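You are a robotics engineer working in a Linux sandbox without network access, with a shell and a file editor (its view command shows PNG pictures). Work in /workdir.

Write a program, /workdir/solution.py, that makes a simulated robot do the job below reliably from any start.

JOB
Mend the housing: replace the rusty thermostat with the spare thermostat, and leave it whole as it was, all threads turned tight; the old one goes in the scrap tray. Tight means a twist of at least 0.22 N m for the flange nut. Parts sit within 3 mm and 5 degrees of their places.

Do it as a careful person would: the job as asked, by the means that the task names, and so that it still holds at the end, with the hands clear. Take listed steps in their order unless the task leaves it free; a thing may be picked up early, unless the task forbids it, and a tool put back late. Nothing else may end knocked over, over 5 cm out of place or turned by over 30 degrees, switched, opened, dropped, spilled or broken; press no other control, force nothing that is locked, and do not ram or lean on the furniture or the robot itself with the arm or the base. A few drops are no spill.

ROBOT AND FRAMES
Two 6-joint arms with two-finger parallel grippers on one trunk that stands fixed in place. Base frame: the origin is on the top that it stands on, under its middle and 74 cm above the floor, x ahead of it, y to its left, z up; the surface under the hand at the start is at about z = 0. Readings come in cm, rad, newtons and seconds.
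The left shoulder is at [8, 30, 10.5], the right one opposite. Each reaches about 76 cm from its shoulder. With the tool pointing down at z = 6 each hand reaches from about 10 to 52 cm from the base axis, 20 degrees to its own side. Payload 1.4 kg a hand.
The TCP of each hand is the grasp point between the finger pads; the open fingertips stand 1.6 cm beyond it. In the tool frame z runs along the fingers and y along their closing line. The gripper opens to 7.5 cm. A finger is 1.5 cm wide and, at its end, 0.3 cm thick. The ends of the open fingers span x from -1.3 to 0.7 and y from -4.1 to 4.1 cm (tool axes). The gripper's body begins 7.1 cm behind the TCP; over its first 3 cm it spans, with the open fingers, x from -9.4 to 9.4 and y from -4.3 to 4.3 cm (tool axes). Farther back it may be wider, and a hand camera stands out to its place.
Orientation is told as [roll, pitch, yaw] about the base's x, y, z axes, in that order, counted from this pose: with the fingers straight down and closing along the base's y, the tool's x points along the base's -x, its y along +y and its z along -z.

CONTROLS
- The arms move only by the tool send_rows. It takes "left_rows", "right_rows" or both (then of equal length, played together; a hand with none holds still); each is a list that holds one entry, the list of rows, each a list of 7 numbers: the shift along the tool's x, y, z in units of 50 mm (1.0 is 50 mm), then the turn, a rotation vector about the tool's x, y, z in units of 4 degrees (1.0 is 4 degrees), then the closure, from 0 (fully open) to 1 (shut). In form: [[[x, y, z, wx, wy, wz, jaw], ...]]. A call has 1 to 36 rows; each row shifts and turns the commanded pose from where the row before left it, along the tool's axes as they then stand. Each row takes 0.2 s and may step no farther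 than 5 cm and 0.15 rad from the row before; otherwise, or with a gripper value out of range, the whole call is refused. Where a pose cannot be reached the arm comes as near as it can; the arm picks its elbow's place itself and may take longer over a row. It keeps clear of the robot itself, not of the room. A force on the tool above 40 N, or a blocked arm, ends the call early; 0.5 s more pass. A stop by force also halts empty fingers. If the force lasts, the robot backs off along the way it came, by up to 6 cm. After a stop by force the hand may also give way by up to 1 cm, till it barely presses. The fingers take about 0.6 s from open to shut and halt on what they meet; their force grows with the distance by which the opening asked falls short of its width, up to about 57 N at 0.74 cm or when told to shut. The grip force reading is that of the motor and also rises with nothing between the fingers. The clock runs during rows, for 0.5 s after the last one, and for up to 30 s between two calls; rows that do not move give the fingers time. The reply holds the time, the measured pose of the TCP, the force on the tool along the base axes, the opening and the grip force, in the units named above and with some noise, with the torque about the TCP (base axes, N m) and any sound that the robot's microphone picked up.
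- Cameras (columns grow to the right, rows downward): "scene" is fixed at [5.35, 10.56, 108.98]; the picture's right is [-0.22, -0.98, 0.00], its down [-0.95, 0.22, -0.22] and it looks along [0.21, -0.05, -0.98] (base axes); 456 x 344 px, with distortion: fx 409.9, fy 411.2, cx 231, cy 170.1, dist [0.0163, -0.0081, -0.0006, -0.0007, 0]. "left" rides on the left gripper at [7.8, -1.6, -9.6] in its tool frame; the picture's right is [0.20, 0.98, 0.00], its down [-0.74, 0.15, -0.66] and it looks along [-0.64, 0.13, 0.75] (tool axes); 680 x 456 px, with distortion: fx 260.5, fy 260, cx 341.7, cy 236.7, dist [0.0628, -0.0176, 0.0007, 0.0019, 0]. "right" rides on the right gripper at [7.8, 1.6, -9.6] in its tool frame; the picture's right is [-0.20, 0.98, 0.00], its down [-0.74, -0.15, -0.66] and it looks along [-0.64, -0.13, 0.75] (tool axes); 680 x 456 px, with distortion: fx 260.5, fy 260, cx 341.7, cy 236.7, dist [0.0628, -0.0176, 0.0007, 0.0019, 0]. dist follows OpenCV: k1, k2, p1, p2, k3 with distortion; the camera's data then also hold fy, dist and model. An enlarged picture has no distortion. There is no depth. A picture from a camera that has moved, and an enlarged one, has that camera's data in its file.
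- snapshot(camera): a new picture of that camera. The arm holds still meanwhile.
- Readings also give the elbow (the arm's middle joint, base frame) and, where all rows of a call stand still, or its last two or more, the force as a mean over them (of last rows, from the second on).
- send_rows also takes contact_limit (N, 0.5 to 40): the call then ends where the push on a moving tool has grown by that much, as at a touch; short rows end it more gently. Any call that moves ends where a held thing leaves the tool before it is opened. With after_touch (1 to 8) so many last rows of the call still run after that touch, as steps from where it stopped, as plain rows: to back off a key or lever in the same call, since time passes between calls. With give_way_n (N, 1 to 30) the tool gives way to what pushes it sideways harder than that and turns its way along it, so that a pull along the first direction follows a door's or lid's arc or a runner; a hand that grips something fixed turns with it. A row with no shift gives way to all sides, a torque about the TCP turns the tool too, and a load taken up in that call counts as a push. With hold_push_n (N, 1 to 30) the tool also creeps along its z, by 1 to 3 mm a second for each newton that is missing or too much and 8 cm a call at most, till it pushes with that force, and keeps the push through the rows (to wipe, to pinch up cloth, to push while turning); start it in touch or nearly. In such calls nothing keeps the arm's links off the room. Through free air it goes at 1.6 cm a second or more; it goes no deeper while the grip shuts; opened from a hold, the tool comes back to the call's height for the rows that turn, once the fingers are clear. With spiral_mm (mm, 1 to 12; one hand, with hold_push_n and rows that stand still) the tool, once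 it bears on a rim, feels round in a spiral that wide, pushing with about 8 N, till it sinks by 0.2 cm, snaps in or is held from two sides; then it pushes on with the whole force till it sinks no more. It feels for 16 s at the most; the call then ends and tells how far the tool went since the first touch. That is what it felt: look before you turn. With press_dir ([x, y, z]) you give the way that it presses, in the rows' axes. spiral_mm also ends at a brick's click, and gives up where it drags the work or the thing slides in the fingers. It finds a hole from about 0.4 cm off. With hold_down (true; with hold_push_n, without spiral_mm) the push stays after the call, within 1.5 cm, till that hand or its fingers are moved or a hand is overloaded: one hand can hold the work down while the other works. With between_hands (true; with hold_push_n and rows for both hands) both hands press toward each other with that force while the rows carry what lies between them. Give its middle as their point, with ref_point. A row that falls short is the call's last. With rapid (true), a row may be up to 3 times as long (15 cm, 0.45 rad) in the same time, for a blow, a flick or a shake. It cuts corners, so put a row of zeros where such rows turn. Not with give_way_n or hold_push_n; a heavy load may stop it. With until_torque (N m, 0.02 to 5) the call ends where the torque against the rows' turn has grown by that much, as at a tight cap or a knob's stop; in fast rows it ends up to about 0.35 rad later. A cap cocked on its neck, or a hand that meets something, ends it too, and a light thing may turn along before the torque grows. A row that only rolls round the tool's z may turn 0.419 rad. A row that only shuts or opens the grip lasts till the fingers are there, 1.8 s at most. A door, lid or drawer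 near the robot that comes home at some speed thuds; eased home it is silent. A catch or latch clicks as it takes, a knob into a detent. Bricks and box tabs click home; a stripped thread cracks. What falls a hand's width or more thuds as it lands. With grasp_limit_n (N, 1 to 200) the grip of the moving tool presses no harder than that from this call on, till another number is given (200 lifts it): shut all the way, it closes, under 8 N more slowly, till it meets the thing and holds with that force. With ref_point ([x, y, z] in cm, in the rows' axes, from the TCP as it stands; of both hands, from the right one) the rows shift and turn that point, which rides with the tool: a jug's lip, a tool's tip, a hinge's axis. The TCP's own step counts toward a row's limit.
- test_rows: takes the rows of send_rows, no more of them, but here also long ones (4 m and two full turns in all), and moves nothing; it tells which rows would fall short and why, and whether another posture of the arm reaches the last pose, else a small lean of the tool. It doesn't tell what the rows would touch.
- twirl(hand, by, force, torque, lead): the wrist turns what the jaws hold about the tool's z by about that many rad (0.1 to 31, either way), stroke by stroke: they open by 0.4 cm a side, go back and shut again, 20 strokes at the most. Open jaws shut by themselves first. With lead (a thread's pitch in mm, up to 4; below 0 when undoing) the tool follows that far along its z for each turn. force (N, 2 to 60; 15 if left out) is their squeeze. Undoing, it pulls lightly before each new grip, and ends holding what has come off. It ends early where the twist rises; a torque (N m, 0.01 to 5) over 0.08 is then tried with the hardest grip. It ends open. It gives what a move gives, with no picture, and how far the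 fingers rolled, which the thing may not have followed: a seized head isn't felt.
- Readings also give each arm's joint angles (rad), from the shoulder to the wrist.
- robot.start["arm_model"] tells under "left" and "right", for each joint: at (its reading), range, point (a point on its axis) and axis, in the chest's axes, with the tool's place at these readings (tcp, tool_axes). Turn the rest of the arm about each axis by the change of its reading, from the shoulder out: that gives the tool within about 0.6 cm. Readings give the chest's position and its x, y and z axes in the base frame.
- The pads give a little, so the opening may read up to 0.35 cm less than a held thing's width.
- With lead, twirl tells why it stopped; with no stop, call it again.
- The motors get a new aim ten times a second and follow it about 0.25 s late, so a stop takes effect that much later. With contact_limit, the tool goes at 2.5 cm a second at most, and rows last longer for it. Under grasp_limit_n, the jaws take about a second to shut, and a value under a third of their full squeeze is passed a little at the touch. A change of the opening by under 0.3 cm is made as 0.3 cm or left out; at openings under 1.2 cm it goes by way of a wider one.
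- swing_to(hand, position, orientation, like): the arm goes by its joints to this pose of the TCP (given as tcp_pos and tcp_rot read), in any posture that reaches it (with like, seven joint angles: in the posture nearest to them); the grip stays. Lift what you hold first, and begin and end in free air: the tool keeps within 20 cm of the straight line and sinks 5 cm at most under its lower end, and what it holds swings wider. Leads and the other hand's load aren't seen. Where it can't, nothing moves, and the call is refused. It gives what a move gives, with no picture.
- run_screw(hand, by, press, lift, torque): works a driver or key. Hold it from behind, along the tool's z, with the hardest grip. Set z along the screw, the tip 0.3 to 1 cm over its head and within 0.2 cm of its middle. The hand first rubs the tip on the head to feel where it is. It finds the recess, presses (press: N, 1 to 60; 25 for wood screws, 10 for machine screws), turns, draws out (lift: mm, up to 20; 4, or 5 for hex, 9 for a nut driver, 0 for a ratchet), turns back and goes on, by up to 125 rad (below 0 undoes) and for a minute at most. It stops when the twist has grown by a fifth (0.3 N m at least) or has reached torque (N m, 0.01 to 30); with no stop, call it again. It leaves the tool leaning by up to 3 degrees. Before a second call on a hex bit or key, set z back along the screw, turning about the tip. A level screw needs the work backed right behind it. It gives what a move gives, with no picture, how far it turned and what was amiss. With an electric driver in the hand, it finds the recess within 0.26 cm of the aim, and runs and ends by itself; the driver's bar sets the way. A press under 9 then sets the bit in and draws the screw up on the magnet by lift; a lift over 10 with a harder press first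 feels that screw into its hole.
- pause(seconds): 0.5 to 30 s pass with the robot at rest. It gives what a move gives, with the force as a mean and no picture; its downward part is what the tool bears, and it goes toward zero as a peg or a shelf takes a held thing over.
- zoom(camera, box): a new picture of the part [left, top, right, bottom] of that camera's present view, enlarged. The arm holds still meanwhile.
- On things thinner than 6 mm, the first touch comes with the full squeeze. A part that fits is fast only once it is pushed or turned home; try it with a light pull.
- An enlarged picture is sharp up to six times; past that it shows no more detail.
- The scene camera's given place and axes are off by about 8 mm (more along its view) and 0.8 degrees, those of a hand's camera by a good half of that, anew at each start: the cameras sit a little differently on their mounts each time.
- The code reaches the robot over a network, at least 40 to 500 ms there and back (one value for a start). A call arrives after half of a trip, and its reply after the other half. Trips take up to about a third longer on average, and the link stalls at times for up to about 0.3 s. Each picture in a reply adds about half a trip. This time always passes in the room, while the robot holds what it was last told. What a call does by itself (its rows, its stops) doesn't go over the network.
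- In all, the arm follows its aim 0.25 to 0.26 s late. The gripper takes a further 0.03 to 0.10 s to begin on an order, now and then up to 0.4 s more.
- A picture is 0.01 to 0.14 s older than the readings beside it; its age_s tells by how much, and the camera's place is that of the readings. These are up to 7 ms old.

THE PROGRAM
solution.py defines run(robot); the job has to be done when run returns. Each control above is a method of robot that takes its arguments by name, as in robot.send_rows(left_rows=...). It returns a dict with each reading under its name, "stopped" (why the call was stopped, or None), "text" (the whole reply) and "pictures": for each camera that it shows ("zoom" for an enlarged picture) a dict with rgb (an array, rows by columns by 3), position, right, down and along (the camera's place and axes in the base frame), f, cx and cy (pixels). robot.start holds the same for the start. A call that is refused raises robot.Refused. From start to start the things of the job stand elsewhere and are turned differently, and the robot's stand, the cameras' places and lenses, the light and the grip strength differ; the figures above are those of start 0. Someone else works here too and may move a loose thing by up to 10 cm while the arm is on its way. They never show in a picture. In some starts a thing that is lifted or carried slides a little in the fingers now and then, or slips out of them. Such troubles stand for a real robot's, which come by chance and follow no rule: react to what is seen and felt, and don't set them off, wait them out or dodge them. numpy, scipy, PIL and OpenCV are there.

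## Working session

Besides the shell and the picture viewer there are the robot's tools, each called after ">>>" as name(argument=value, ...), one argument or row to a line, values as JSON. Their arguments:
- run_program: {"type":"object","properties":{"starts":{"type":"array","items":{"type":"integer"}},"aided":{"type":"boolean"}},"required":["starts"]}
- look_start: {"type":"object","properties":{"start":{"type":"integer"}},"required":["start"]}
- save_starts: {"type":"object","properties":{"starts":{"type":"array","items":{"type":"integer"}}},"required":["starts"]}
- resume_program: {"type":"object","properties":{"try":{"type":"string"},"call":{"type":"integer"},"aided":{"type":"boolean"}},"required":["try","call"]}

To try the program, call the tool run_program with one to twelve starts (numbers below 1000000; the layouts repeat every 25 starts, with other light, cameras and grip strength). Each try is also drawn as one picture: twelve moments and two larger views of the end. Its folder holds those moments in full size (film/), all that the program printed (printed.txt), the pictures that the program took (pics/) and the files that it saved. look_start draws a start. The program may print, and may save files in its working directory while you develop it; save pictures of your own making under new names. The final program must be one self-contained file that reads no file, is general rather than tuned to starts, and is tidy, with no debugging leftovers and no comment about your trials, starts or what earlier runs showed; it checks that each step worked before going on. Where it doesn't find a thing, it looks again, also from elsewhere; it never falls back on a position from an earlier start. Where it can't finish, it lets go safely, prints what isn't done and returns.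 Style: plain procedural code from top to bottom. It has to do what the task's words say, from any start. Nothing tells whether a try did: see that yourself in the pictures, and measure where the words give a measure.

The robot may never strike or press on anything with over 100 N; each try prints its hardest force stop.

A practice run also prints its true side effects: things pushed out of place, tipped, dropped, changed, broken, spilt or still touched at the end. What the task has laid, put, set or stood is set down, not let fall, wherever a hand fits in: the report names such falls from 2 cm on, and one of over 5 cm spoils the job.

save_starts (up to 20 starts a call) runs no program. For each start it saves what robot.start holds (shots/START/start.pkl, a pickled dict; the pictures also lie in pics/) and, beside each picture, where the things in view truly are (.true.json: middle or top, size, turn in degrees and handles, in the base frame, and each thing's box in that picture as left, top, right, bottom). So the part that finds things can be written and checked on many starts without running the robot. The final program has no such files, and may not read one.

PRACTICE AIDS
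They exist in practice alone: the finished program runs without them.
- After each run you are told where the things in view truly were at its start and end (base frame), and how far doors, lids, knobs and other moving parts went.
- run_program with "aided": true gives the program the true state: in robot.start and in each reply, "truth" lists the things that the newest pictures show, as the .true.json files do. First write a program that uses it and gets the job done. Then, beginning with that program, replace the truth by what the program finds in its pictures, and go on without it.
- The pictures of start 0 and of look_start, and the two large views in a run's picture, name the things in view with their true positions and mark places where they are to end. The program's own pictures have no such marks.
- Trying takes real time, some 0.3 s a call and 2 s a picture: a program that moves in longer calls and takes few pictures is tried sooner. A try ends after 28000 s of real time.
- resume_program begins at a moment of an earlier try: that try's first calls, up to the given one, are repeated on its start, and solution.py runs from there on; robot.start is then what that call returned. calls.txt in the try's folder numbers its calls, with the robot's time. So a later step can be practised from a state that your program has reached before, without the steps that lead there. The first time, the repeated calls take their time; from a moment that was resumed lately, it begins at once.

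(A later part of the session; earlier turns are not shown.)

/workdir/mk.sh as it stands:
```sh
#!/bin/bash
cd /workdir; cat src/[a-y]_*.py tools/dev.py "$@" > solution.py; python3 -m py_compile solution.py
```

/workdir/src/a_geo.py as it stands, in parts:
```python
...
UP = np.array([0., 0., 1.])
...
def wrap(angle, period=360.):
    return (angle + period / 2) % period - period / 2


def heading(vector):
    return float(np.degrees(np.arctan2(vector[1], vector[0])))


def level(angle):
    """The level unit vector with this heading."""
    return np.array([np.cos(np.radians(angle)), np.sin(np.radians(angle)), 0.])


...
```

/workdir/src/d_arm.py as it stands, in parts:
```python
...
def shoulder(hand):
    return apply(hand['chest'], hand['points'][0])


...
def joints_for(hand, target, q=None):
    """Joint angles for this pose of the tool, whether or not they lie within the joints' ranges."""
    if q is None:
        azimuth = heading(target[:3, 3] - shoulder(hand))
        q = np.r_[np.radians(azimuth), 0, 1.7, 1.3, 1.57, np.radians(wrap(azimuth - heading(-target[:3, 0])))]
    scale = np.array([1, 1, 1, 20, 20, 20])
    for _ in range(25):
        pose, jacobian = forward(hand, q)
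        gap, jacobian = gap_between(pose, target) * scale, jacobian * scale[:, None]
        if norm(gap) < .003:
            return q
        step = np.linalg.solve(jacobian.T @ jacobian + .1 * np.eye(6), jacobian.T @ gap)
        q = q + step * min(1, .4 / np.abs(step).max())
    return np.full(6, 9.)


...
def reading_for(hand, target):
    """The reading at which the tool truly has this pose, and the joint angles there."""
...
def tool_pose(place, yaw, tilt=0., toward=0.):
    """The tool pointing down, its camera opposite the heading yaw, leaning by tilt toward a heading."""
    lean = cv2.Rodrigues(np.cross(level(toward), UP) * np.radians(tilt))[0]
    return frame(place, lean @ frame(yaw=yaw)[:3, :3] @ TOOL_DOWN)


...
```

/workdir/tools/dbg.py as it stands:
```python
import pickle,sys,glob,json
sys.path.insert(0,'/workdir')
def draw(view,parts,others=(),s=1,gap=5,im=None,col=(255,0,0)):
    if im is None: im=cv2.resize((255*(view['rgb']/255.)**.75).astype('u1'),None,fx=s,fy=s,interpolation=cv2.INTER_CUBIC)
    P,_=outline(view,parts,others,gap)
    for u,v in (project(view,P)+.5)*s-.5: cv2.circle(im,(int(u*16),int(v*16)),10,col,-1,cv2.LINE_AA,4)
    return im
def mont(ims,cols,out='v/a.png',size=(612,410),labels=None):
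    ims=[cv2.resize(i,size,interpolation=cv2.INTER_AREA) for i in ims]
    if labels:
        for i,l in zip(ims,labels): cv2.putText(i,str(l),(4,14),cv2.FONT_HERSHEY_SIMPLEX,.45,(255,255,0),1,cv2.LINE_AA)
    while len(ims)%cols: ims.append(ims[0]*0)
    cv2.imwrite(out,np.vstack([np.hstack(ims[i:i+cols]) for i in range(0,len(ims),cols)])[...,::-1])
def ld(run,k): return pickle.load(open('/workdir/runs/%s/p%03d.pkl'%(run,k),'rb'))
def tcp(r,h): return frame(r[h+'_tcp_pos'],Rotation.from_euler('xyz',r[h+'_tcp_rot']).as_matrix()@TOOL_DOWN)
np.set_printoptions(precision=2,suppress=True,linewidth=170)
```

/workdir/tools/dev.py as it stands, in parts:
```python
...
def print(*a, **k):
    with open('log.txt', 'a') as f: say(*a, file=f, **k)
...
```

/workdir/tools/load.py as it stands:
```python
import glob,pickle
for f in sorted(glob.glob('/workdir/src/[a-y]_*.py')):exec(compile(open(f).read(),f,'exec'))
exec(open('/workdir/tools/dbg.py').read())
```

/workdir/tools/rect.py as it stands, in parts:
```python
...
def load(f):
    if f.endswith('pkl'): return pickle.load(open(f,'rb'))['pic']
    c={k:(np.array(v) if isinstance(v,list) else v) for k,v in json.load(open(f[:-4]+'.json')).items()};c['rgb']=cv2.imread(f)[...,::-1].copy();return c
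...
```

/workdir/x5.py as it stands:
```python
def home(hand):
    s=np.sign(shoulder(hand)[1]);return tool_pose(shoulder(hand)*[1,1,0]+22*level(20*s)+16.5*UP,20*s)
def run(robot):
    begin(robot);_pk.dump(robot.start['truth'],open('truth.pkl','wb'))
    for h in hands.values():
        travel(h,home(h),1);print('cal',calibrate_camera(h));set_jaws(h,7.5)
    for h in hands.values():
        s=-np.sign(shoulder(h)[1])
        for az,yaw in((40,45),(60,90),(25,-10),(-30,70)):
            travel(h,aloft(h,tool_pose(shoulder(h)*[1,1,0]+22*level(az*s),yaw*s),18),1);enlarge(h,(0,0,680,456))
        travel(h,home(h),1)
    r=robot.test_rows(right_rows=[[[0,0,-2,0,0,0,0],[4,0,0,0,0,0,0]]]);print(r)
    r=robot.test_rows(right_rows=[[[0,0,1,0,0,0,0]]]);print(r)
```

>>> run_program(
  starts=[2,4,6,7,9,10,13,14,15,18,19,23],
  aided=true,
)

```text
start 2: the program crashed; ended at 26 s after 21 calls; force stops 0; side effects: none; picture: runs/020_start2/film.png
truly, at the start (base frame, cm): spare thermostat middle [31.8, -0.8, 2.5], turned -5.0 degrees; green gasket middle [34.0, -11.0, 6.8], turned -90.0 degrees; outlet elbow middle [35.1, -11.0, 10.9], turned -90.0 degrees; flange nut middle [34.0, -6.7, 8.2], turned -90.0 degrees; flange nut middle [34.0, -15.3, 8.2], turned -90.0 degrees; scrap tray middle [27.9, 21.6, 1.1], turned -123.0 degrees; gasket rest middle [26.0, -31.0, 0.6], turned -90.0 degrees; spanner rest middle [40.9, 14.2, 0.6], turned -78.0 degrees; bench spanner middle [40.9, 14.2, 1.4], turned -78.0 degrees; leaflet middle [62.0, -18.9, 13.3], turned -79.0 degrees; thermostat holder middle [29.0, 7.0, 1.7], turned -90.0 degrees
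truly, at the end (base frame, cm): spare thermostat middle [31.8, -0.8, 2.5], turned -5.0 degrees; green gasket middle [34.0, -11.0, 6.8], turned -90.0 degrees; outlet elbow middle [35.1, -11.0, 10.9], turned -90.0 degrees; flange nut middle [34.0, -6.7, 8.2], turned -90.0 degrees; flange nut middle [34.0, -15.3, 8.2], turned -90.0 degrees; scrap top [27.9, 21.6, 0.4], turned -123.0 degrees; gasket rest middle [26.0, -31.0, 0.6], turned -90.0 degrees; scrap tray middle [27.9, 21.6, 1.1], turned -123.0 degrees; thermostat holder middle [29.0, 7.0, 1.7], turned -90.0 degrees; bench spanner middle [40.9, 14.2, 1.4], turned -78.0 degrees; spanner rest middle [40.9, 14.2, 0.6], turned -78.0 degrees; leaflet middle [62.0, -18.9, 13.3], turned -79.0 degrees
Traceback (most recent call last):
  File "solution.py", line 1122, in run
    travel(h,aloft(h,tool_pose(shoulder(h)*[1,1,0]+22*level(az*s),yaw*s),18),1);enlarge(h,(0,0,680,456))
    ~~~~~~^^^^^^^^^^^^^^^^^^^^^^^^^^^^^^^^^^^^^^^^^^^^^^^^^^^^^^^^^^^^^^^^^^^^^
  File "solution.py", line 730, in travel
    path = route(hand, target, height)
  File "solution.py", line 710, in route
    poses += [aloft(hand, target, z) for z in np.arange(height, target[2, 3], -3)]
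                                                                ~~~~~~^^^^^^
TypeError: 'NoneType' object is not subscriptable

start 4: the program crashed; ended at 22 s after 21 calls; force stops 0; side effects: none; picture: runs/020_start4/film.png
truly, at the start (base frame, cm): spare thermostat middle [23.5, -13.2, 2.5], turned -68.0 degrees; green gasket middle [34.0, -16.0, 6.8], turned -90.0 degrees; outlet elbow middle [35.1, -16.0, 10.9], turned -90.0 degrees; flange nut middle [34.0, -20.3, 8.2], turned -90.0 degrees; scrap top [29.7, 17.6, 0.4], turned -75.0 degrees; scrap tray middle [29.7, 17.6, 1.1], turned -75.0 degrees; gasket rest middle [26.0, -36.0, 0.6], turned -90.0 degrees; spanner rest middle [41.6, 13.0, 0.6], turned -84.0 degrees; bench spanner middle [41.6, 13.0, 1.4], turned -84.0 degrees; leaflet middle [64.8, -26.0, 13.3], turned -75.0 degrees; thermostat holder middle [29.0, 2.0, 1.7], turned -90.0 degrees
truly, at the end (base frame, cm): spare thermostat middle [23.5, -13.2, 2.5], turned -68.0 degrees; green gasket middle [34.0, -16.0, 6.8], turned -90.0 degrees; outlet elbow middle [35.1, -16.0, 10.9], turned -90.0 degrees; flange nut middle [34.0, -20.3, 8.2], turned -90.0 degrees; scrap top [29.7, 17.6, 0.4], turned -75.0 degrees; gasket rest middle [26.0, -36.0, 0.6], turned -90.0 degrees; scrap tray middle [29.7, 17.6, 1.1], turned -75.0 degrees; thermostat holder middle [29.0, 2.0, 1.7], turned -90.0 degrees; bench spanner middle [41.6, 13.0, 1.4], turned -84.0 degrees; spanner rest middle [41.6, 13.0, 0.6], turned -84.0 degrees; leaflet middle [64.8, -26.0, 13.3], turned -75.0 degrees
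Traceback (most recent call last):
  File "solution.py", line 1122, in run
    travel(h,aloft(h,tool_pose(shoulder(h)*[1,1,0]+22*level(az*s),yaw*s),18),1);enlarge(h,(0,0,680,456))
    ~~~~~~^^^^^^^^^^^^^^^^^^^^^^^^^^^^^^^^^^^^^^^^^^^^^^^^^^^^^^^^^^^^^^^^^^^^^
  File "solution.py", line 730, in travel
    path = route(hand, target, height)
  File "solution.py", line 710, in route
    poses += [aloft(hand, target, z) for z in np.arange(height, target[2, 3], -3)]
                                                                ~~~~~~^^^^^^
TypeError: 'NoneType' object is not subscriptable

start 6: the program ran to its end; ended at 62 s after 48 calls; force stops 0; side effects: none; picture: runs/020_start6/film.png
truly, at the start (base frame, cm): spare thermostat middle [19.7, -11.9, 2.5], turned -60.0 degrees; green gasket middle [34.0, -11.0, 6.8], turned -90.0 degrees; outlet elbow middle [35.1, -11.0, 10.9], turned -90.0 degrees; flange nut middle [34.0, -6.7, 8.2], turned -90.0 degrees; flange nut middle [34.0, -15.3, 8.2], turned -90.0 degrees; scrap tray middle [29.9, 27.0, 1.1], turned -119.0 degrees; gasket rest middle [26.0, -31.0, 0.6], turned -90.0 degrees; spanner rest middle [42.7, 8.6, 0.6], turned -93.0 degrees; bench spanner middle [42.7, 8.6, 1.4], turned -93.0 degrees; leaflet middle [61.1, -16.3, 13.3], turned -78.0 degrees; thermostat holder middle [29.0, 7.0, 1.7], turned -90.0 degrees
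truly, at the end (base frame, cm): spare thermostat middle [19.7, -11.9, 2.5], turned -60.0 degrees; green gasket middle [34.0, -11.0, 6.8], turned -90.0 degrees; outlet elbow middle [35.1, -11.0, 10.9], turned -90.0 degrees; flange nut middle [34.0, -6.7, 8.2], turned -90.0 degrees; flange nut middle [34.0, -15.3, 8.2], turned -90.0 degrees; gasket rest middle [26.0, -31.0, 0.6], turned -90.0 degrees; scrap tray middle [29.9, 27.0, 1.1], turned -119.0 degrees; thermostat holder middle [29.0, 7.0, 1.7], turned -90.0 degrees; spanner rest middle [42.7, 8.6, 0.6], turned -93.0 degrees; bench spanner middle [42.7, 8.6, 1.4], turned -93.0 degrees; leaflet middle [61.1, -16.3, 13.3], turned -78.0 degrees

start 7: the program crashed; ended at 23 s after 21 calls; force stops 0; side effects: none; picture: runs/020_start7/film.png
truly, at the start (base frame, cm): spare thermostat middle [14.6, 2.5, 2.5], turned -112.0 degrees; green gasket middle [29.0, -11.0, 6.8], turned -90.0 degrees; outlet elbow middle [30.1, -11.0, 10.9], turned -90.0 degrees; flange nut middle [29.0, -6.7, 8.2], turned -90.0 degrees; flange nut middle [29.0, -15.3, 8.2], turned -90.0 degrees; scrap top [25.4, 23.4, 0.4], turned -96.0 degrees; bench spanner middle [36.9, 16.6, 1.4], turned -99.0 degrees; spanner rest middle [36.9, 16.6, 0.6], turned -99.0 degrees; scrap tray middle [25.4, 23.4, 1.1], turned -96.0 degrees; gasket rest middle [21.0, -31.0, 0.6], turned -90.0 degrees; leaflet middle [54.9, -9.1, 13.3], turned -94.0 degrees; thermostat holder middle [24.0, 7.0, 1.7], turned -90.0 degrees
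truly, at the end (base frame, cm): spare thermostat middle [14.6, 2.5, 2.5], turned -112.0 degrees; green gasket middle [29.0, -11.0, 6.8], turned -90.0 degrees; outlet elbow middle [30.1, -11.0, 10.9], turned -90.0 degrees; flange nut middle [29.0, -6.7, 8.2], turned -90.0 degrees; flange nut middle [29.0, -15.3, 8.2], turned -90.0 degrees; scrap top [25.4, 23.4, 0.4], turned -96.0 degrees; gasket rest middle [21.0, -31.0, 0.6], turned -90.0 degrees; thermostat holder middle [24.0, 7.0, 1.7], turned -90.0 degrees; scrap tray middle [25.4, 23.4, 1.1], turned -96.0 degrees; bench spanner middle [36.9, 16.6, 1.4], turned -99.0 degrees; spanner rest middle [36.9, 16.6, 0.6], turned -99.0 degrees; leaflet middle [54.9, -9.1, 13.3], turned -94.0 degrees
Traceback (most recent call last):
  File "solution.py", line 1122, in run
    travel(h,aloft(h,tool_pose(shoulder(h)*[1,1,0]+22*level(az*s),yaw*s),18),1);enlarge(h,(0,0,680,456))
    ~~~~~~^^^^^^^^^^^^^^^^^^^^^^^^^^^^^^^^^^^^^^^^^^^^^^^^^^^^^^^^^^^^^^^^^^^^^
  File "solution.py", line 730, in travel
    path = route(hand, target, height)
  File "solution.py", line 710, in route
    poses += [aloft(hand, target, z) for z in np.arange(height, target[2, 3], -3)]
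                                                                ~~~~~~^^^^^^
TypeError: 'NoneType' object is not subscriptable

start 9: the program ran to its end; ended at 71 s after 48 calls; force stops 0; side effects: none; picture: runs/020_start9/film.png
truly, at the start (base frame, cm): spare thermostat middle [38.0, -3.6, 2.5], turned 50.0 degrees; green gasket middle [34.0, -21.0, 6.8], turned -90.0 degrees; outlet elbow middle [35.1, -21.0, 10.9], turned -90.0 degrees; flange nut middle [34.0, -16.7, 8.2], turned -90.0 degrees; flange nut middle [34.0, -25.3, 8.2], turned -90.0 degrees; scrap top [27.8, 16.6, 0.4], turned -119.0 degrees; scrap tray middle [27.8, 16.6, 1.1], turned -119.0 degrees; gasket rest middle [26.0, -41.0, 0.6], turned -90.0 degrees; leaflet middle [62.3, -30.2, 13.3], turned -106.0 degrees; spanner rest middle [47.9, 3.9, 0.6], turned -69.0 degrees; bench spanner middle [47.9, 3.9, 1.4], turned -69.0 degrees; thermostat holder middle [29.0, -3.0, 1.7], turned -90.0 degrees
truly, at the end (base frame, cm): spare thermostat middle [38.0, -3.6, 2.5], turned 50.0 degrees; green gasket middle [34.0, -21.0, 6.8], turned -90.0 degrees; outlet elbow middle [35.1, -21.0, 10.9], turned -90.0 degrees; flange nut middle [34.0, -16.7, 8.2], turned -90.0 degrees; flange nut middle [34.0, -25.3, 8.2], turned -90.0 degrees; scrap top [27.8, 16.6, 0.4], turned -119.0 degrees; gasket rest middle [26.0, -41.0, 0.6], turned -90.0 degrees; scrap tray middle [27.8, 16.6, 1.1], turned -119.0 degrees; leaflet middle [62.3, -30.2, 13.3], turned -106.0 degrees; thermostat holder middle [29.0, -3.0, 1.7], turned -90.0 degrees; spanner rest middle [47.9, 3.9, 0.6], turned -69.0 degrees; bench spanner middle [47.9, 3.9, 1.4], turned -69.0 degrees

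start 10: the program crashed; ended at 26 s after 21 calls; force stops 0; side effects: none; picture: runs/020_start10/film.png
truly, at the start (base frame, cm): spare thermostat middle [35.4, -9.7, 2.5], turned -110.0 degrees; green gasket middle [34.0, -21.0, 6.8], turned -90.0 degrees; outlet elbow middle [35.1, -21.0, 10.9], turned -90.0 degrees; flange nut middle [34.0, -25.3, 8.2], turned -90.0 degrees; scrap top [14.7, 7.0, 0.4], turned -57.0 degrees; leaflet middle [55.0, -29.1, 13.3], turned -86.0 degrees; gasket rest middle [26.0, -41.0, 0.6], turned -90.0 degrees; spanner rest middle [44.4, 5.3, 0.6], turned -82.0 degrees; bench spanner middle [44.4, 5.3, 1.4], turned -82.0 degrees; thermostat holder middle [29.0, -3.0, 1.7], turned -90.0 degrees; scrap tray middle [14.7, 7.0, 1.1], turned -57.0 degrees
truly, at the end (base frame, cm): spare thermostat middle [35.4, -9.7, 2.5], turned -110.0 degrees; green gasket middle [34.0, -21.0, 6.8], turned -90.0 degrees; outlet elbow middle [35.1, -21.0, 10.9], turned -90.0 degrees; flange nut middle [34.0, -16.7, 8.2], turned -90.0 degrees; flange nut middle [34.0, -25.3, 8.2], turned -90.0 degrees; scrap top [14.7, 7.0, 0.4], turned -57.0 degrees; gasket rest middle [26.0, -41.0, 0.6], turned -90.0 degrees; scrap tray middle [14.7, 7.0, 1.1], turned -57.0 degrees; thermostat holder middle [29.0, -3.0, 1.7], turned -90.0 degrees; bench spanner middle [44.4, 5.3, 1.4], turned -82.0 degrees; spanner rest middle [44.4, 5.3, 0.6], turned -82.0 degrees; leaflet middle [55.0, -29.1, 13.3], turned -86.0 degrees
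Traceback (most recent call last):
  File "solution.py", line 1122, in run
    travel(h,aloft(h,tool_pose(shoulder(h)*[1,1,0]+22*level(az*s),yaw*s),18),1);enlarge(h,(0,0,680,456))
    ~~~~~~^^^^^^^^^^^^^^^^^^^^^^^^^^^^^^^^^^^^^^^^^^^^^^^^^^^^^^^^^^^^^^^^^^^^^
  File "solution.py", line 730, in travel
    path = route(hand, target, height)
  File "solution.py", line 710, in route
    poses += [aloft(hand, target, z) for z in np.arange(height, target[2, 3], -3)]
                                                                ~~~~~~^^^^^^
TypeError: 'NoneType' object is not subscriptable

start 13: the program crashed; ended at 27 s after 21 calls; force stops 0; side effects: none; picture: runs/020_start13/film.png
truly, at the start (base frame, cm): spare thermostat middle [19.7, -20.1, 2.5], turned 65.0 degrees; green gasket middle [29.0, -16.0, 6.8], turned -90.0 degrees; outlet elbow middle [30.1, -16.0, 10.9], turned -90.0 degrees; flange nut middle [29.0, -11.7, 8.2], turned -90.0 degrees; flange nut middle [29.0, -20.3, 8.2], turned -90.0 degrees; scrap top [22.5, 21.0, 0.4], turned -120.0 degrees; spanner rest middle [35.6, 13.2, 0.6], turned -76.0 degrees; bench spanner middle [35.6, 13.2, 1.4], turned -76.0 degrees; scrap tray middle [22.5, 21.0, 1.1], turned -120.0 degrees; gasket rest middle [21.0, -36.0, 0.6], turned -90.0 degrees; leaflet middle [52.2, -4.4, 13.3], turned -85.0 degrees; thermostat holder middle [24.0, 2.0, 1.7], turned -90.0 degrees
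truly, at the end (base frame, cm): spare thermostat middle [19.7, -20.1, 2.5], turned 65.0 degrees; green gasket middle [29.0, -16.0, 6.8], turned -90.0 degrees; outlet elbow middle [30.1, -16.0, 10.9], turned -90.0 degrees; flange nut middle [29.0, -11.7, 8.2], turned -90.0 degrees; flange nut middle [29.0, -20.3, 8.2], turned -90.0 degrees; scrap top [22.5, 21.0, 0.4], turned -120.0 degrees; gasket rest middle [21.0, -36.0, 0.6], turned -90.0 degrees; scrap tray middle [22.5, 21.0, 1.1], turned -120.0 degrees; bench spanner middle [35.6, 13.2, 1.4], turned -76.0 degrees; spanner rest middle [35.6, 13.2, 0.6], turned -76.0 degrees; thermostat holder middle [24.0, 2.0, 1.7], turned -90.0 degrees; leaflet middle [52.2, -4.4, 13.3], turned -85.0 degrees
Traceback (most recent call last):
  File "solution.py", line 1122, in run
    travel(h,aloft(h,tool_pose(shoulder(h)*[1,1,0]+22*level(az*s),yaw*s),18),1);enlarge(h,(0,0,680,456))
    ~~~~~~^^^^^^^^^^^^^^^^^^^^^^^^^^^^^^^^^^^^^^^^^^^^^^^^^^^^^^^^^^^^^^^^^^^^^
  File "solution.py", line 730, in travel
    path = route(hand, target, height)
  File "solution.py", line 710, in route
    poses += [aloft(hand, target, z) for z in np.arange(height, target[2, 3], -3)]
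                                                                ~~~~~~^^^^^^
TypeError: 'NoneType' object is not subscriptable

start 14: the program crashed; ended at 28 s after 21 calls; force stops 0; side effects: none; picture: runs/020_start14/film.png
truly, at the start (base frame, cm): spare thermostat middle [21.8, -2.7, 2.5], turned -167.0 degrees; green gasket middle [34.0, -11.0, 6.8], turned -90.0 degrees; outlet elbow middle [35.1, -11.0, 10.9], turned -90.0 degrees; flange nut middle [34.0, -6.7, 8.2], turned -90.0 degrees; flange nut middle [34.0, -15.3, 8.2], turned -90.0 degrees; scrap top [26.3, 21.0, 0.4], turned -108.0 degrees; gasket rest middle [26.0, -31.0, 0.6], turned -90.0 degrees; scrap tray middle [26.3, 21.0, 1.1], turned -108.0 degrees; leaflet middle [59.9, -24.7, 13.3], turned -101.0 degrees; bench spanner middle [47.0, 11.9, 1.4], turned -127.0 degrees; spanner rest middle [47.0, 11.9, 0.6], turned -127.0 degrees; thermostat holder middle [29.0, 7.0, 1.7], turned -90.0 degrees
truly, at the end (base frame, cm): spare thermostat middle [21.8, -2.7, 2.5], turned -167.0 degrees; green gasket middle [34.0, -11.0, 6.8], turned -90.0 degrees; outlet elbow middle [35.1, -11.0, 10.9], turned -90.0 degrees; flange nut middle [34.0, -6.7, 8.2], turned -90.0 degrees; scrap top [26.3, 21.0, 0.4], turned -108.0 degrees; gasket rest middle [26.0, -31.0, 0.6], turned -90.0 degrees; scrap tray middle [26.3, 21.0, 1.1], turned -108.0 degrees; thermostat holder middle [29.0, 7.0, 1.7], turned -90.0 degrees; bench spanner middle [47.0, 11.9, 1.4], turned -127.0 degrees; spanner rest middle [47.0, 11.9, 0.6], turned -127.0 degrees; leaflet middle [59.9, -24.7, 13.3], turned -101.0 degrees
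Traceback (most recent call last):
  File "solution.py", line 1122, in run
    travel(h,aloft(h,tool_pose(shoulder(h)*[1,1,0]+22*level(az*s),yaw*s),18),1);enlarge(h,(0,0,680,456))
    ~~~~~~^^^^^^^^^^^^^^^^^^^^^^^^^^^^^^^^^^^^^^^^^^^^^^^^^^^^^^^^^^^^^^^^^^^^^
  File "solution.py", line 730, in travel
    path = route(hand, target, height)
  File "solution.py", line 710, in route
    poses += [aloft(hand, target, z) for z in np.arange(height, target[2, 3], -3)]
                                                                ~~~~~~^^^^^^
TypeError: 'NoneType' object is not subscriptable

start 15: the program crashed; ended at 22 s after 21 calls; force stops 0; side effects: none; picture: runs/020_start15/film.png
truly, at the start (base frame, cm): spare thermostat middle [20.9, -5.8, 2.5], turned -22.0 degrees; green gasket middle [34.0, -1.0, 6.8], turned -90.0 degrees; outlet elbow middle [35.1, -1.0, 10.9], turned -90.0 degrees; flange nut middle [34.0, 3.3, 8.2], turned -90.0 degrees; flange nut middle [34.0, -5.3, 8.2], turned -90.0 degrees; scrap top [30.6, 37.4, 0.4], turned -110.0 degrees; bench spanner middle [44.5, 25.3, 1.4], turned -97.0 degrees; spanner rest middle [44.5, 25.3, 0.6], turned -97.0 degrees; scrap tray middle [30.6, 37.4, 1.1], turned -110.0 degrees; thermostat holder middle [29.0, 17.0, 1.7], turned -90.0 degrees; gasket rest middle [26.0, -21.0, 0.6], turned -90.0 degrees; leaflet middle [66.2, 5.7, 13.3], turned -94.0 degrees
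truly, at the end (base frame, cm): spare thermostat middle [20.9, -5.8, 2.5], turned -22.0 degrees; green gasket middle [34.0, -1.0, 6.8], turned -90.0 degrees; outlet elbow middle [35.1, -1.0, 10.9], turned -90.0 degrees; flange nut middle [34.0, 3.3, 8.2], turned -90.0 degrees; flange nut middle [34.0, -5.3, 8.2], turned -90.0 degrees; scrap top [30.6, 37.4, 0.4], turned -110.0 degrees; thermostat holder middle [29.0, 17.0, 1.7], turned -90.0 degrees; gasket rest middle [26.0, -21.0, 0.6], turned -90.0 degrees; scrap tray middle [30.6, 37.4, 1.1], turned -110.0 degrees; bench spanner middle [44.5, 25.3, 1.4], turned -97.0 degrees; spanner rest middle [44.5, 25.3, 0.6], turned -97.0 degrees
Traceback (most recent call last):
  File "solution.py", line 1122, in run
    travel(h,aloft(h,tool_pose(shoulder(h)*[1,1,0]+22*level(az*s),yaw*s),18),1);enlarge(h,(0,0,680,456))
    ~~~~~~^^^^^^^^^^^^^^^^^^^^^^^^^^^^^^^^^^^^^^^^^^^^^^^^^^^^^^^^^^^^^^^^^^^^^
  File "solution.py", line 730, in travel
    path = route(hand, target, height)
  File "solution.py", line 710, in route
    poses += [aloft(hand, target, z) for z in np.arange(height, target[2, 3], -3)]
                                                                ~~~~~~^^^^^^
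TypeError: 'NoneType' object is not subscriptable

start 18: the program crashed; ended at 27 s after 21 calls; force stops 0; side effects: none; picture: runs/020_start18/film.png
truly, at the start (base frame, cm): spare thermostat middle [17.8, 9.1, 2.5], turned 90.0 degrees; green gasket middle [34.0, -1.0, 6.8], turned -90.0 degrees; outlet elbow middle [35.1, -1.0, 10.9], turned -90.0 degrees; flange nut middle [34.0, 3.3, 8.2], turned -90.0 degrees; flange nut middle [34.0, -5.3, 8.2], turned -90.0 degrees; scrap top [28.7, 36.5, 0.4], turned -57.0 degrees; bench spanner middle [41.2, 21.3, 1.4], turned -88.0 degrees; spanner rest middle [41.2, 21.3, 0.6], turned -88.0 degrees; scrap tray middle [28.7, 36.5, 1.1], turned -57.0 degrees; thermostat holder middle [29.0, 17.0, 1.7], turned -90.0 degrees; gasket rest middle [26.0, -21.0, 0.6], turned -90.0 degrees; leaflet middle [59.8, -10.5, 13.3], turned -80.0 degrees
truly, at the end (base frame, cm): spare thermostat middle [17.8, 9.1, 2.5], turned 90.0 degrees; green gasket middle [34.0, -1.0, 6.8], turned -90.0 degrees; outlet elbow middle [35.1, -1.0, 10.9], turned -90.0 degrees; flange nut middle [34.0, 3.3, 8.2], turned -90.0 degrees; flange nut middle [34.0, -5.3, 8.2], turned -90.0 degrees; scrap top [28.7, 36.5, 0.4], turned -57.0 degrees; thermostat holder middle [29.0, 17.0, 1.7], turned -90.0 degrees; gasket rest middle [26.0, -21.0, 0.6], turned -90.0 degrees; bench spanner middle [41.2, 21.3, 1.4], turned -88.0 degrees; spanner rest middle [41.2, 21.3, 0.6], turned -88.0 degrees; scrap tray middle [28.7, 36.5, 1.1], turned -57.0 degrees; leaflet middle [59.8, -10.5, 13.3], turned -80.0 degrees
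Traceback (most recent call last):
  File "solution.py", line 1122, in run
    travel(h,aloft(h,tool_pose(shoulder(h)*[1,1,0]+22*level(az*s),yaw*s),18),1);enlarge(h,(0,0,680,456))
    ~~~~~~^^^^^^^^^^^^^^^^^^^^^^^^^^^^^^^^^^^^^^^^^^^^^^^^^^^^^^^^^^^^^^^^^^^^^
  File "solution.py", line 730, in travel
    path = route(hand, target, height)
  File "solution.py", line 710, in route
    poses += [aloft(hand, target, z) for z in np.arange(height, target[2, 3], -3)]
                                                                ~~~~~~^^^^^^
TypeError: 'NoneType' object is not subscriptable

start 19: the program crashed; ended at 23 s after 21 calls; force stops 0; side effects: none; picture: runs/020_start19/film.png
truly, at the start (base frame, cm): spare thermostat middle [19.3, 4.7, 2.5], turned 87.0 degrees; green gasket middle [34.0, -6.0, 6.8], turned -90.0 degrees; outlet elbow middle [35.1, -6.0, 10.9], turned -90.0 degrees; flange nut middle [34.0, -1.7, 8.2], turned -90.0 degrees; flange nut middle [34.0, -10.3, 8.2], turned -90.0 degrees; scrap top [31.0, 25.0, 0.4], turned -96.0 degrees; scrap tray middle [31.0, 25.0, 1.1], turned -96.0 degrees; bench spanner middle [43.1, 19.5, 1.4], turned -101.0 degrees; spanner rest middle [43.1, 19.5, 0.6], turned -101.0 degrees; gasket rest middle [26.0, -26.0, 0.6], turned -90.0 degrees; thermostat holder middle [29.0, 12.0, 1.7], turned -90.0 degrees; leaflet middle [62.8, -14.5, 13.3], turned -75.0 degrees
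truly, at the end (base frame, cm): spare thermostat middle [19.3, 4.7, 2.5], turned 87.0 degrees; green gasket middle [34.0, -6.0, 6.8], turned -90.0 degrees; outlet elbow middle [35.1, -6.0, 10.9], turned -90.0 degrees; flange nut middle [34.0, -1.7, 8.2], turned -90.0 degrees; flange nut middle [34.0, -10.3, 8.2], turned -90.0 degrees; scrap top [31.0, 25.0, 0.4], turned -96.0 degrees; thermostat holder middle [29.0, 12.0, 1.7], turned -90.0 degrees; gasket rest middle [26.0, -26.0, 0.6], turned -90.0 degrees; scrap tray middle [31.0, 25.0, 1.1], turned -96.0 degrees; bench spanner middle [43.1, 19.5, 1.4], turned -101.0 degrees; spanner rest middle [43.1, 19.5, 0.6], turned -101.0 degrees; leaflet middle [62.8, -14.5, 13.3], turned -75.0 degrees
Traceback (most recent call last):
  File "solution.py", line 1122, in run
    travel(h,aloft(h,tool_pose(shoulder(h)*[1,1,0]+22*level(az*s),yaw*s),18),1);enlarge(h,(0,0,680,456))
    ~~~~~~^^^^^^^^^^^^^^^^^^^^^^^^^^^^^^^^^^^^^^^^^^^^^^^^^^^^^^^^^^^^^^^^^^^^^
  File "solution.py", line 730, in travel
    path = route(hand, target, height)
  File "solution.py", line 710, in route
    poses += [aloft(hand, target, z) for z in np.arange(height, target[2, 3], -3)]
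                                                                ~~~~~~^^^^^^
TypeError: 'NoneType' object is not subscriptable

start 23: the program ran to its end; ended at 58 s after 48 calls; force stops 0; side effects: none; picture: runs/020_start23/film.png
truly, at the start (base frame, cm): spare thermostat middle [13.6, -10.5, 2.5], turned 31.0 degrees; green gasket middle [29.0, -11.0, 6.8], turned -90.0 degrees; outlet elbow middle [30.1, -11.0, 10.9], turned -90.0 degrees; flange nut middle [29.0, -6.7, 8.2], turned -90.0 degrees; flange nut middle [29.0, -15.3, 8.2], turned -90.0 degrees; scrap top [21.3, 22.2, 0.4], turned -115.0 degrees; bench spanner middle [41.7, 14.1, 1.4], turned -95.0 degrees; spanner rest middle [41.7, 14.1, 0.6], turned -95.0 degrees; leaflet middle [56.5, -19.2, 13.3], turned -101.0 degrees; gasket rest middle [21.0, -31.0, 0.6], turned -90.0 degrees; scrap tray middle [21.3, 22.2, 1.1], turned -115.0 degrees; thermostat holder middle [24.0, 7.0, 1.7], turned -90.0 degrees
truly, at the end (base frame, cm): spare thermostat middle [13.6, -10.5, 2.5], turned 31.0 degrees; green gasket middle [29.0, -11.0, 6.8], turned -90.0 degrees; outlet elbow middle [30.1, -11.0, 10.9], turned -90.0 degrees; flange nut middle [29.0, -6.7, 8.2], turned -90.0 degrees; flange nut middle [29.0, -15.3, 8.2], turned -90.0 degrees; scrap top [21.3, 22.2, 0.4], turned -115.0 degrees; gasket rest middle [21.0, -31.0, 0.6], turned -90.0 degrees; scrap tray middle [21.3, 22.2, 1.1], turned -115.0 degrees; bench spanner middle [41.7, 14.1, 1.4], turned -95.0 degrees; spanner rest middle [41.7, 14.1, 0.6], turned -95.0 degrees; thermostat holder middle [24.0, 7.0, 1.7], turned -90.0 degrees; leaflet middle [56.5, -19.2, 13.3], turned -101.0 degrees
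```

```bash
cd /workdir; cut -c1-700 runs/020_start2/log.txt; cat runs/020_start*/log.txt | grep -h "cal\|STOP" | cut -c1-9 | tr '\n' ' '; python3 - <<'EOF'
exec(open('tools/load.py').read())
ims=[cv2.imdecode(ld('020_start%d'%s,k)['png'],1) for s in (2,9) for k in range(7,15)]
mont(ims,4,size=(425,285))
EOF
```

```text
cal 0.7532155717432849
cal 0.7696159867117913
cal 0.769 cal 0.822 cal 0.775 cal 0.865 cal 0.772 cal 0.787 cal 0.789 cal 0.809 cal 0.794 cal 0.797 cal 0.781 cal 0.799 cal 0.753 cal 0.769 cal 0.750 cal 0.715 cal 0.749 cal 0.789 cal 0.780 cal 0.784 cal 0.794 cal 0.807 cal 0.763 cal 0.773 Traceback (most recent call last):
  File "<stdin>", line 2, in <module>
  File "<string>", line 14, in ld
FileNotFoundError: [Errno 2] No such file or directory: '/workdir/runs/020_start2/p008.pkl'
```

View /workdir/v/a.png

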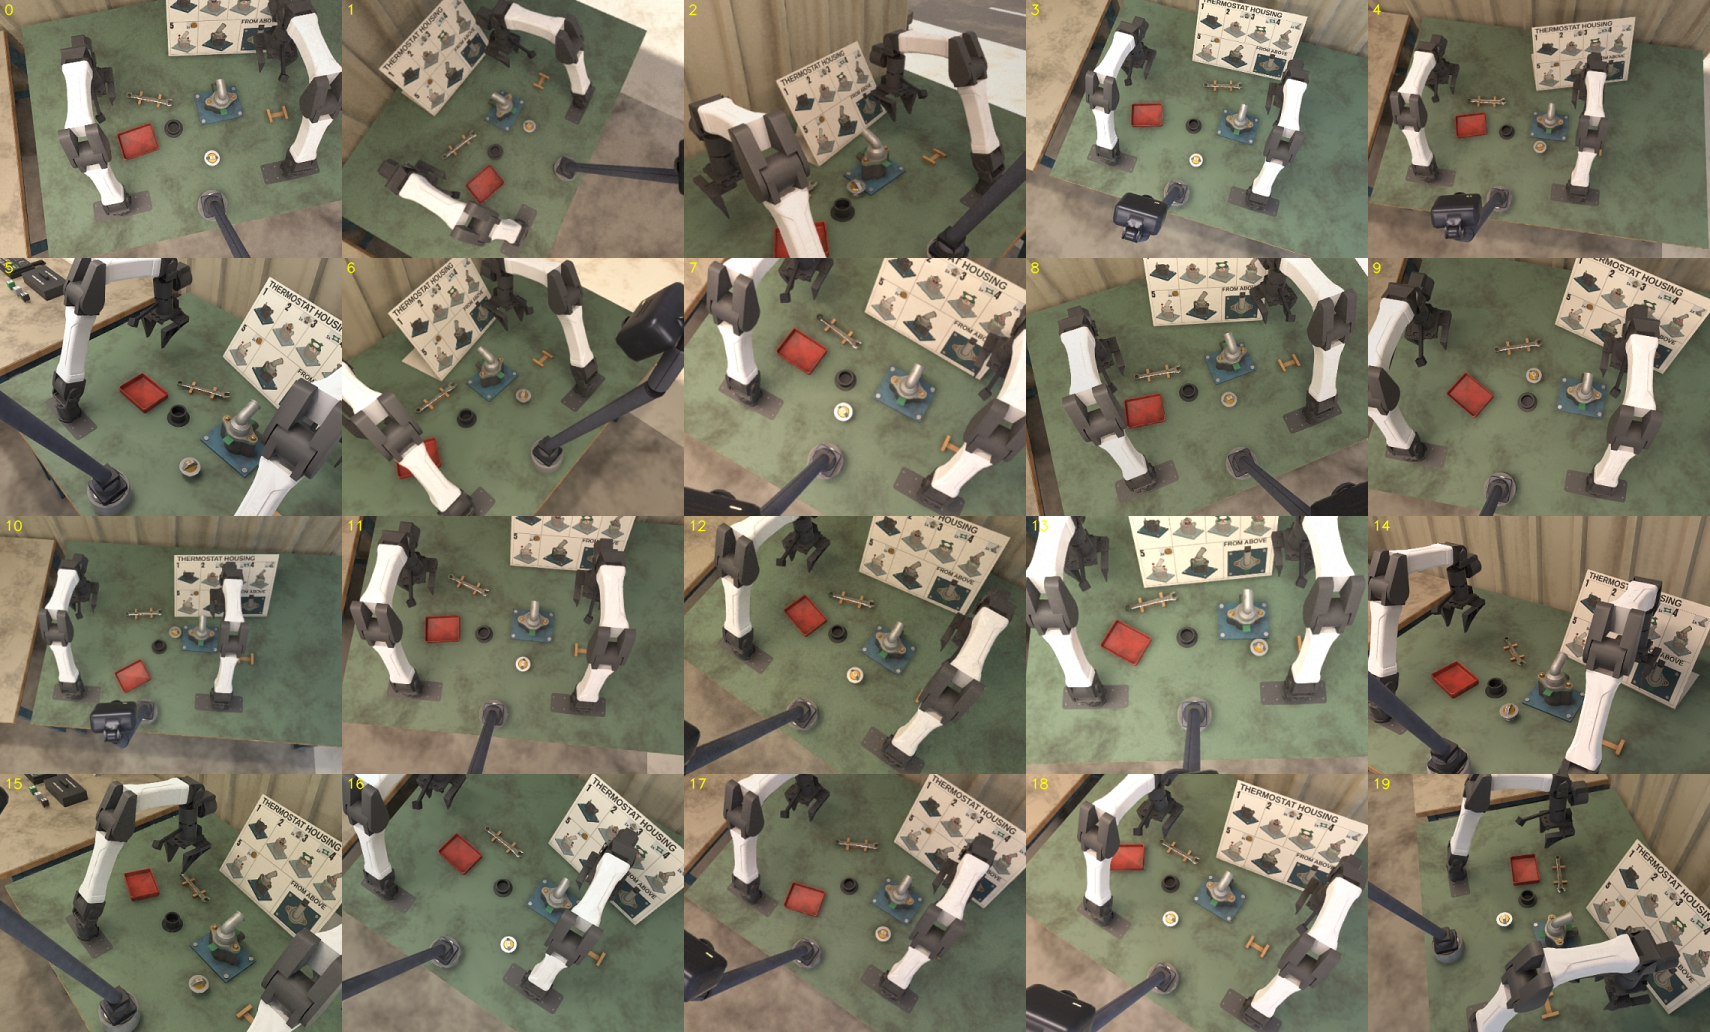

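```bash
cd /workdir && python3 - <<'EOF'
exec(open('tools/load.py').read())
for s in (2,4):
  d=ld('020_start%d'%s,7);h=d['hands']['left'];print(np.degrees(h['ranges']).round(),shoulder(h),np.degrees(h['q']))
  for tilt in (0,8,24,40):
    p=tool_pose(shoulder(h)*[1,1,0]+22*level(-60)+18*UP,-90,tilt,-60);print(np.degrees(reading_for(h,p)[1]))
EOF
tail -2 runs/020_start9/log.txt | cut -c1-600
```

```text
[[-148.  173.]
 [ -88.  118.]
 [   2.  175.]
 [ -88.   88.]
 [   2.  178.]
 [-118.  118.]] [ 6.01 29.98  6.42] [41.14 -4.13 95.33 84.62 89.94 -4.15]
[ 64.87  -1.72  93.74  87.96  90.   334.87]
[ 65.36  -8.78  99.42  81.38  90.74 335.3 ]
[ 66.7  -23.32 111.55  67.9   92.72 336.13]
[ 68.78 -38.29 124.39  54.22  95.63 336.75]
[[-148.  173.]
 [ -88.  118.]
 [   2.  175.]
 [ -88.   88.]
 [   2.  178.]
 [-118.  118.]] [ 6.   30.01  6.42] [41.23 -4.47 95.87 84.51 90.09 -4.02]
[ 64.87  -1.72  93.75  87.98  90.   334.86]
[ 65.36  -8.78  99.42  81.4   90.74 335.3 ]
[ 66.7  -23.32 111.55  67.92  92.72 336.12]
[ 68.79 -38.3  124.4   54.24  95.63 336.75]
{'stopped': None, 'text': 'right hand would fall short: row 1, 2 (row 1: joint 4 at its end (1 is at the shoulder); short by 8.7 cm and 0.0 rad; no clear posture reaches the last pose from here)', 'right hand would fall short': 'row 1, 2 (row 1: joint 4 at its end (1 is at the shoulder); short by 8.7 cm and 0.0 rad; no clear posture reaches the last pose from here)', 'truth': [{'name': 'spare thermostat', 'centre': [38.0, -3.6, 2.5], 'size': [5.4, 5.4, 5.0], 'yaw': 50.0, 'tilt': 0, 'foot_top_z': [0.0, 5.0]}, {'name': 'green gasket', 'centre': [34.0, -21.0, 6.8], 'size': [11.1, 10.8, 0.3], 'yaw
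{'stopped': None, 'text': 'every row is in reach', 'every row is in reach': '', 'truth': [{'name': 'spare thermostat', 'centre': [38.0, -3.6, 2.5], 'size': [5.4, 5.4, 5.0], 'yaw': 50.0, 'tilt': 0, 'foot_top_z': [0.0, 5.0]}, {'name': 'green gasket', 'centre': [34.0, -21.0, 6.8], 'size': [11.1, 10.8, 0.3], 'yaw': -90.0, 'tilt': 0, 'foot_top_z': [6.6, 6.9]}, {'name': 'outlet elbow', 'centre': [35.1, -21.0, 10.9], 'size': [11.1, 8.9, 8.0], 'yaw': -90.0, 'tilt': 0, 'foot_top_z': [6.9, 14.9]}, {'name': 'flange nut', 'centre': [34.0, -16.7, 8.2], 'size': [1.7, 1.7, 0.8], 'yaw': -90.0, 'tilt': 0, 'foo
```

```bash
cd /workdir && python3 - <<'EOF'
s=open('src/d_arm.py').read()
s=s.replace("""        q = np.r_[np.radians(azimuth), 0, 1.7, 1.3, 1.57, np.radians(wrap(azimuth - heading(-target[:3, 0])))]
""","""        swing, roll = np.radians([azimuth, wrap(heading(-target[:3, 0]) - azimuth)]) * np.sign(hand['axes'][[0, 5], 2])
        q = np.r_[swing, 0, 1.7, 1.3, 1.57, roll]
""")
open('src/d_arm.py','w').write(s)
s=open('x5.py').read();open('x5.py','w').write(s[:s.index("    r=robot.test_rows")])
exec(open('tools/load.py').read())
d=ld('020_start2',7)
for h in d['hands'].values():print(h['axes'][[0,5]],[np.degrees(reading_for(h,tool_pose(shoulder(h)*[1,1,0]+22*level(a)+16*UP,y))[1]) for a,y in((-60,-90),(60,170))])
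EOF
./mk.sh x5.py && python3 tools/fake.py 2
```

```text
[[ 0.    0.   -1.  ]
 [ 0.02  0.01  1.  ]] [array([ 64.87,  -2.44,  99.04,  83.38,  90.  , -25.13]), array([-71.41, -13.22, 108.27,  84.93,  90.  ,  98.59])]
[[ 0.    0.    1.  ]
 [-0.03  0.01 -1.  ]] [array([-64.88,  -2.44,  99.05,  83.39,  90.  ,  25.13]), array([ 71.41, -13.19, 108.26,  84.93,  90.  , -98.58])]
```

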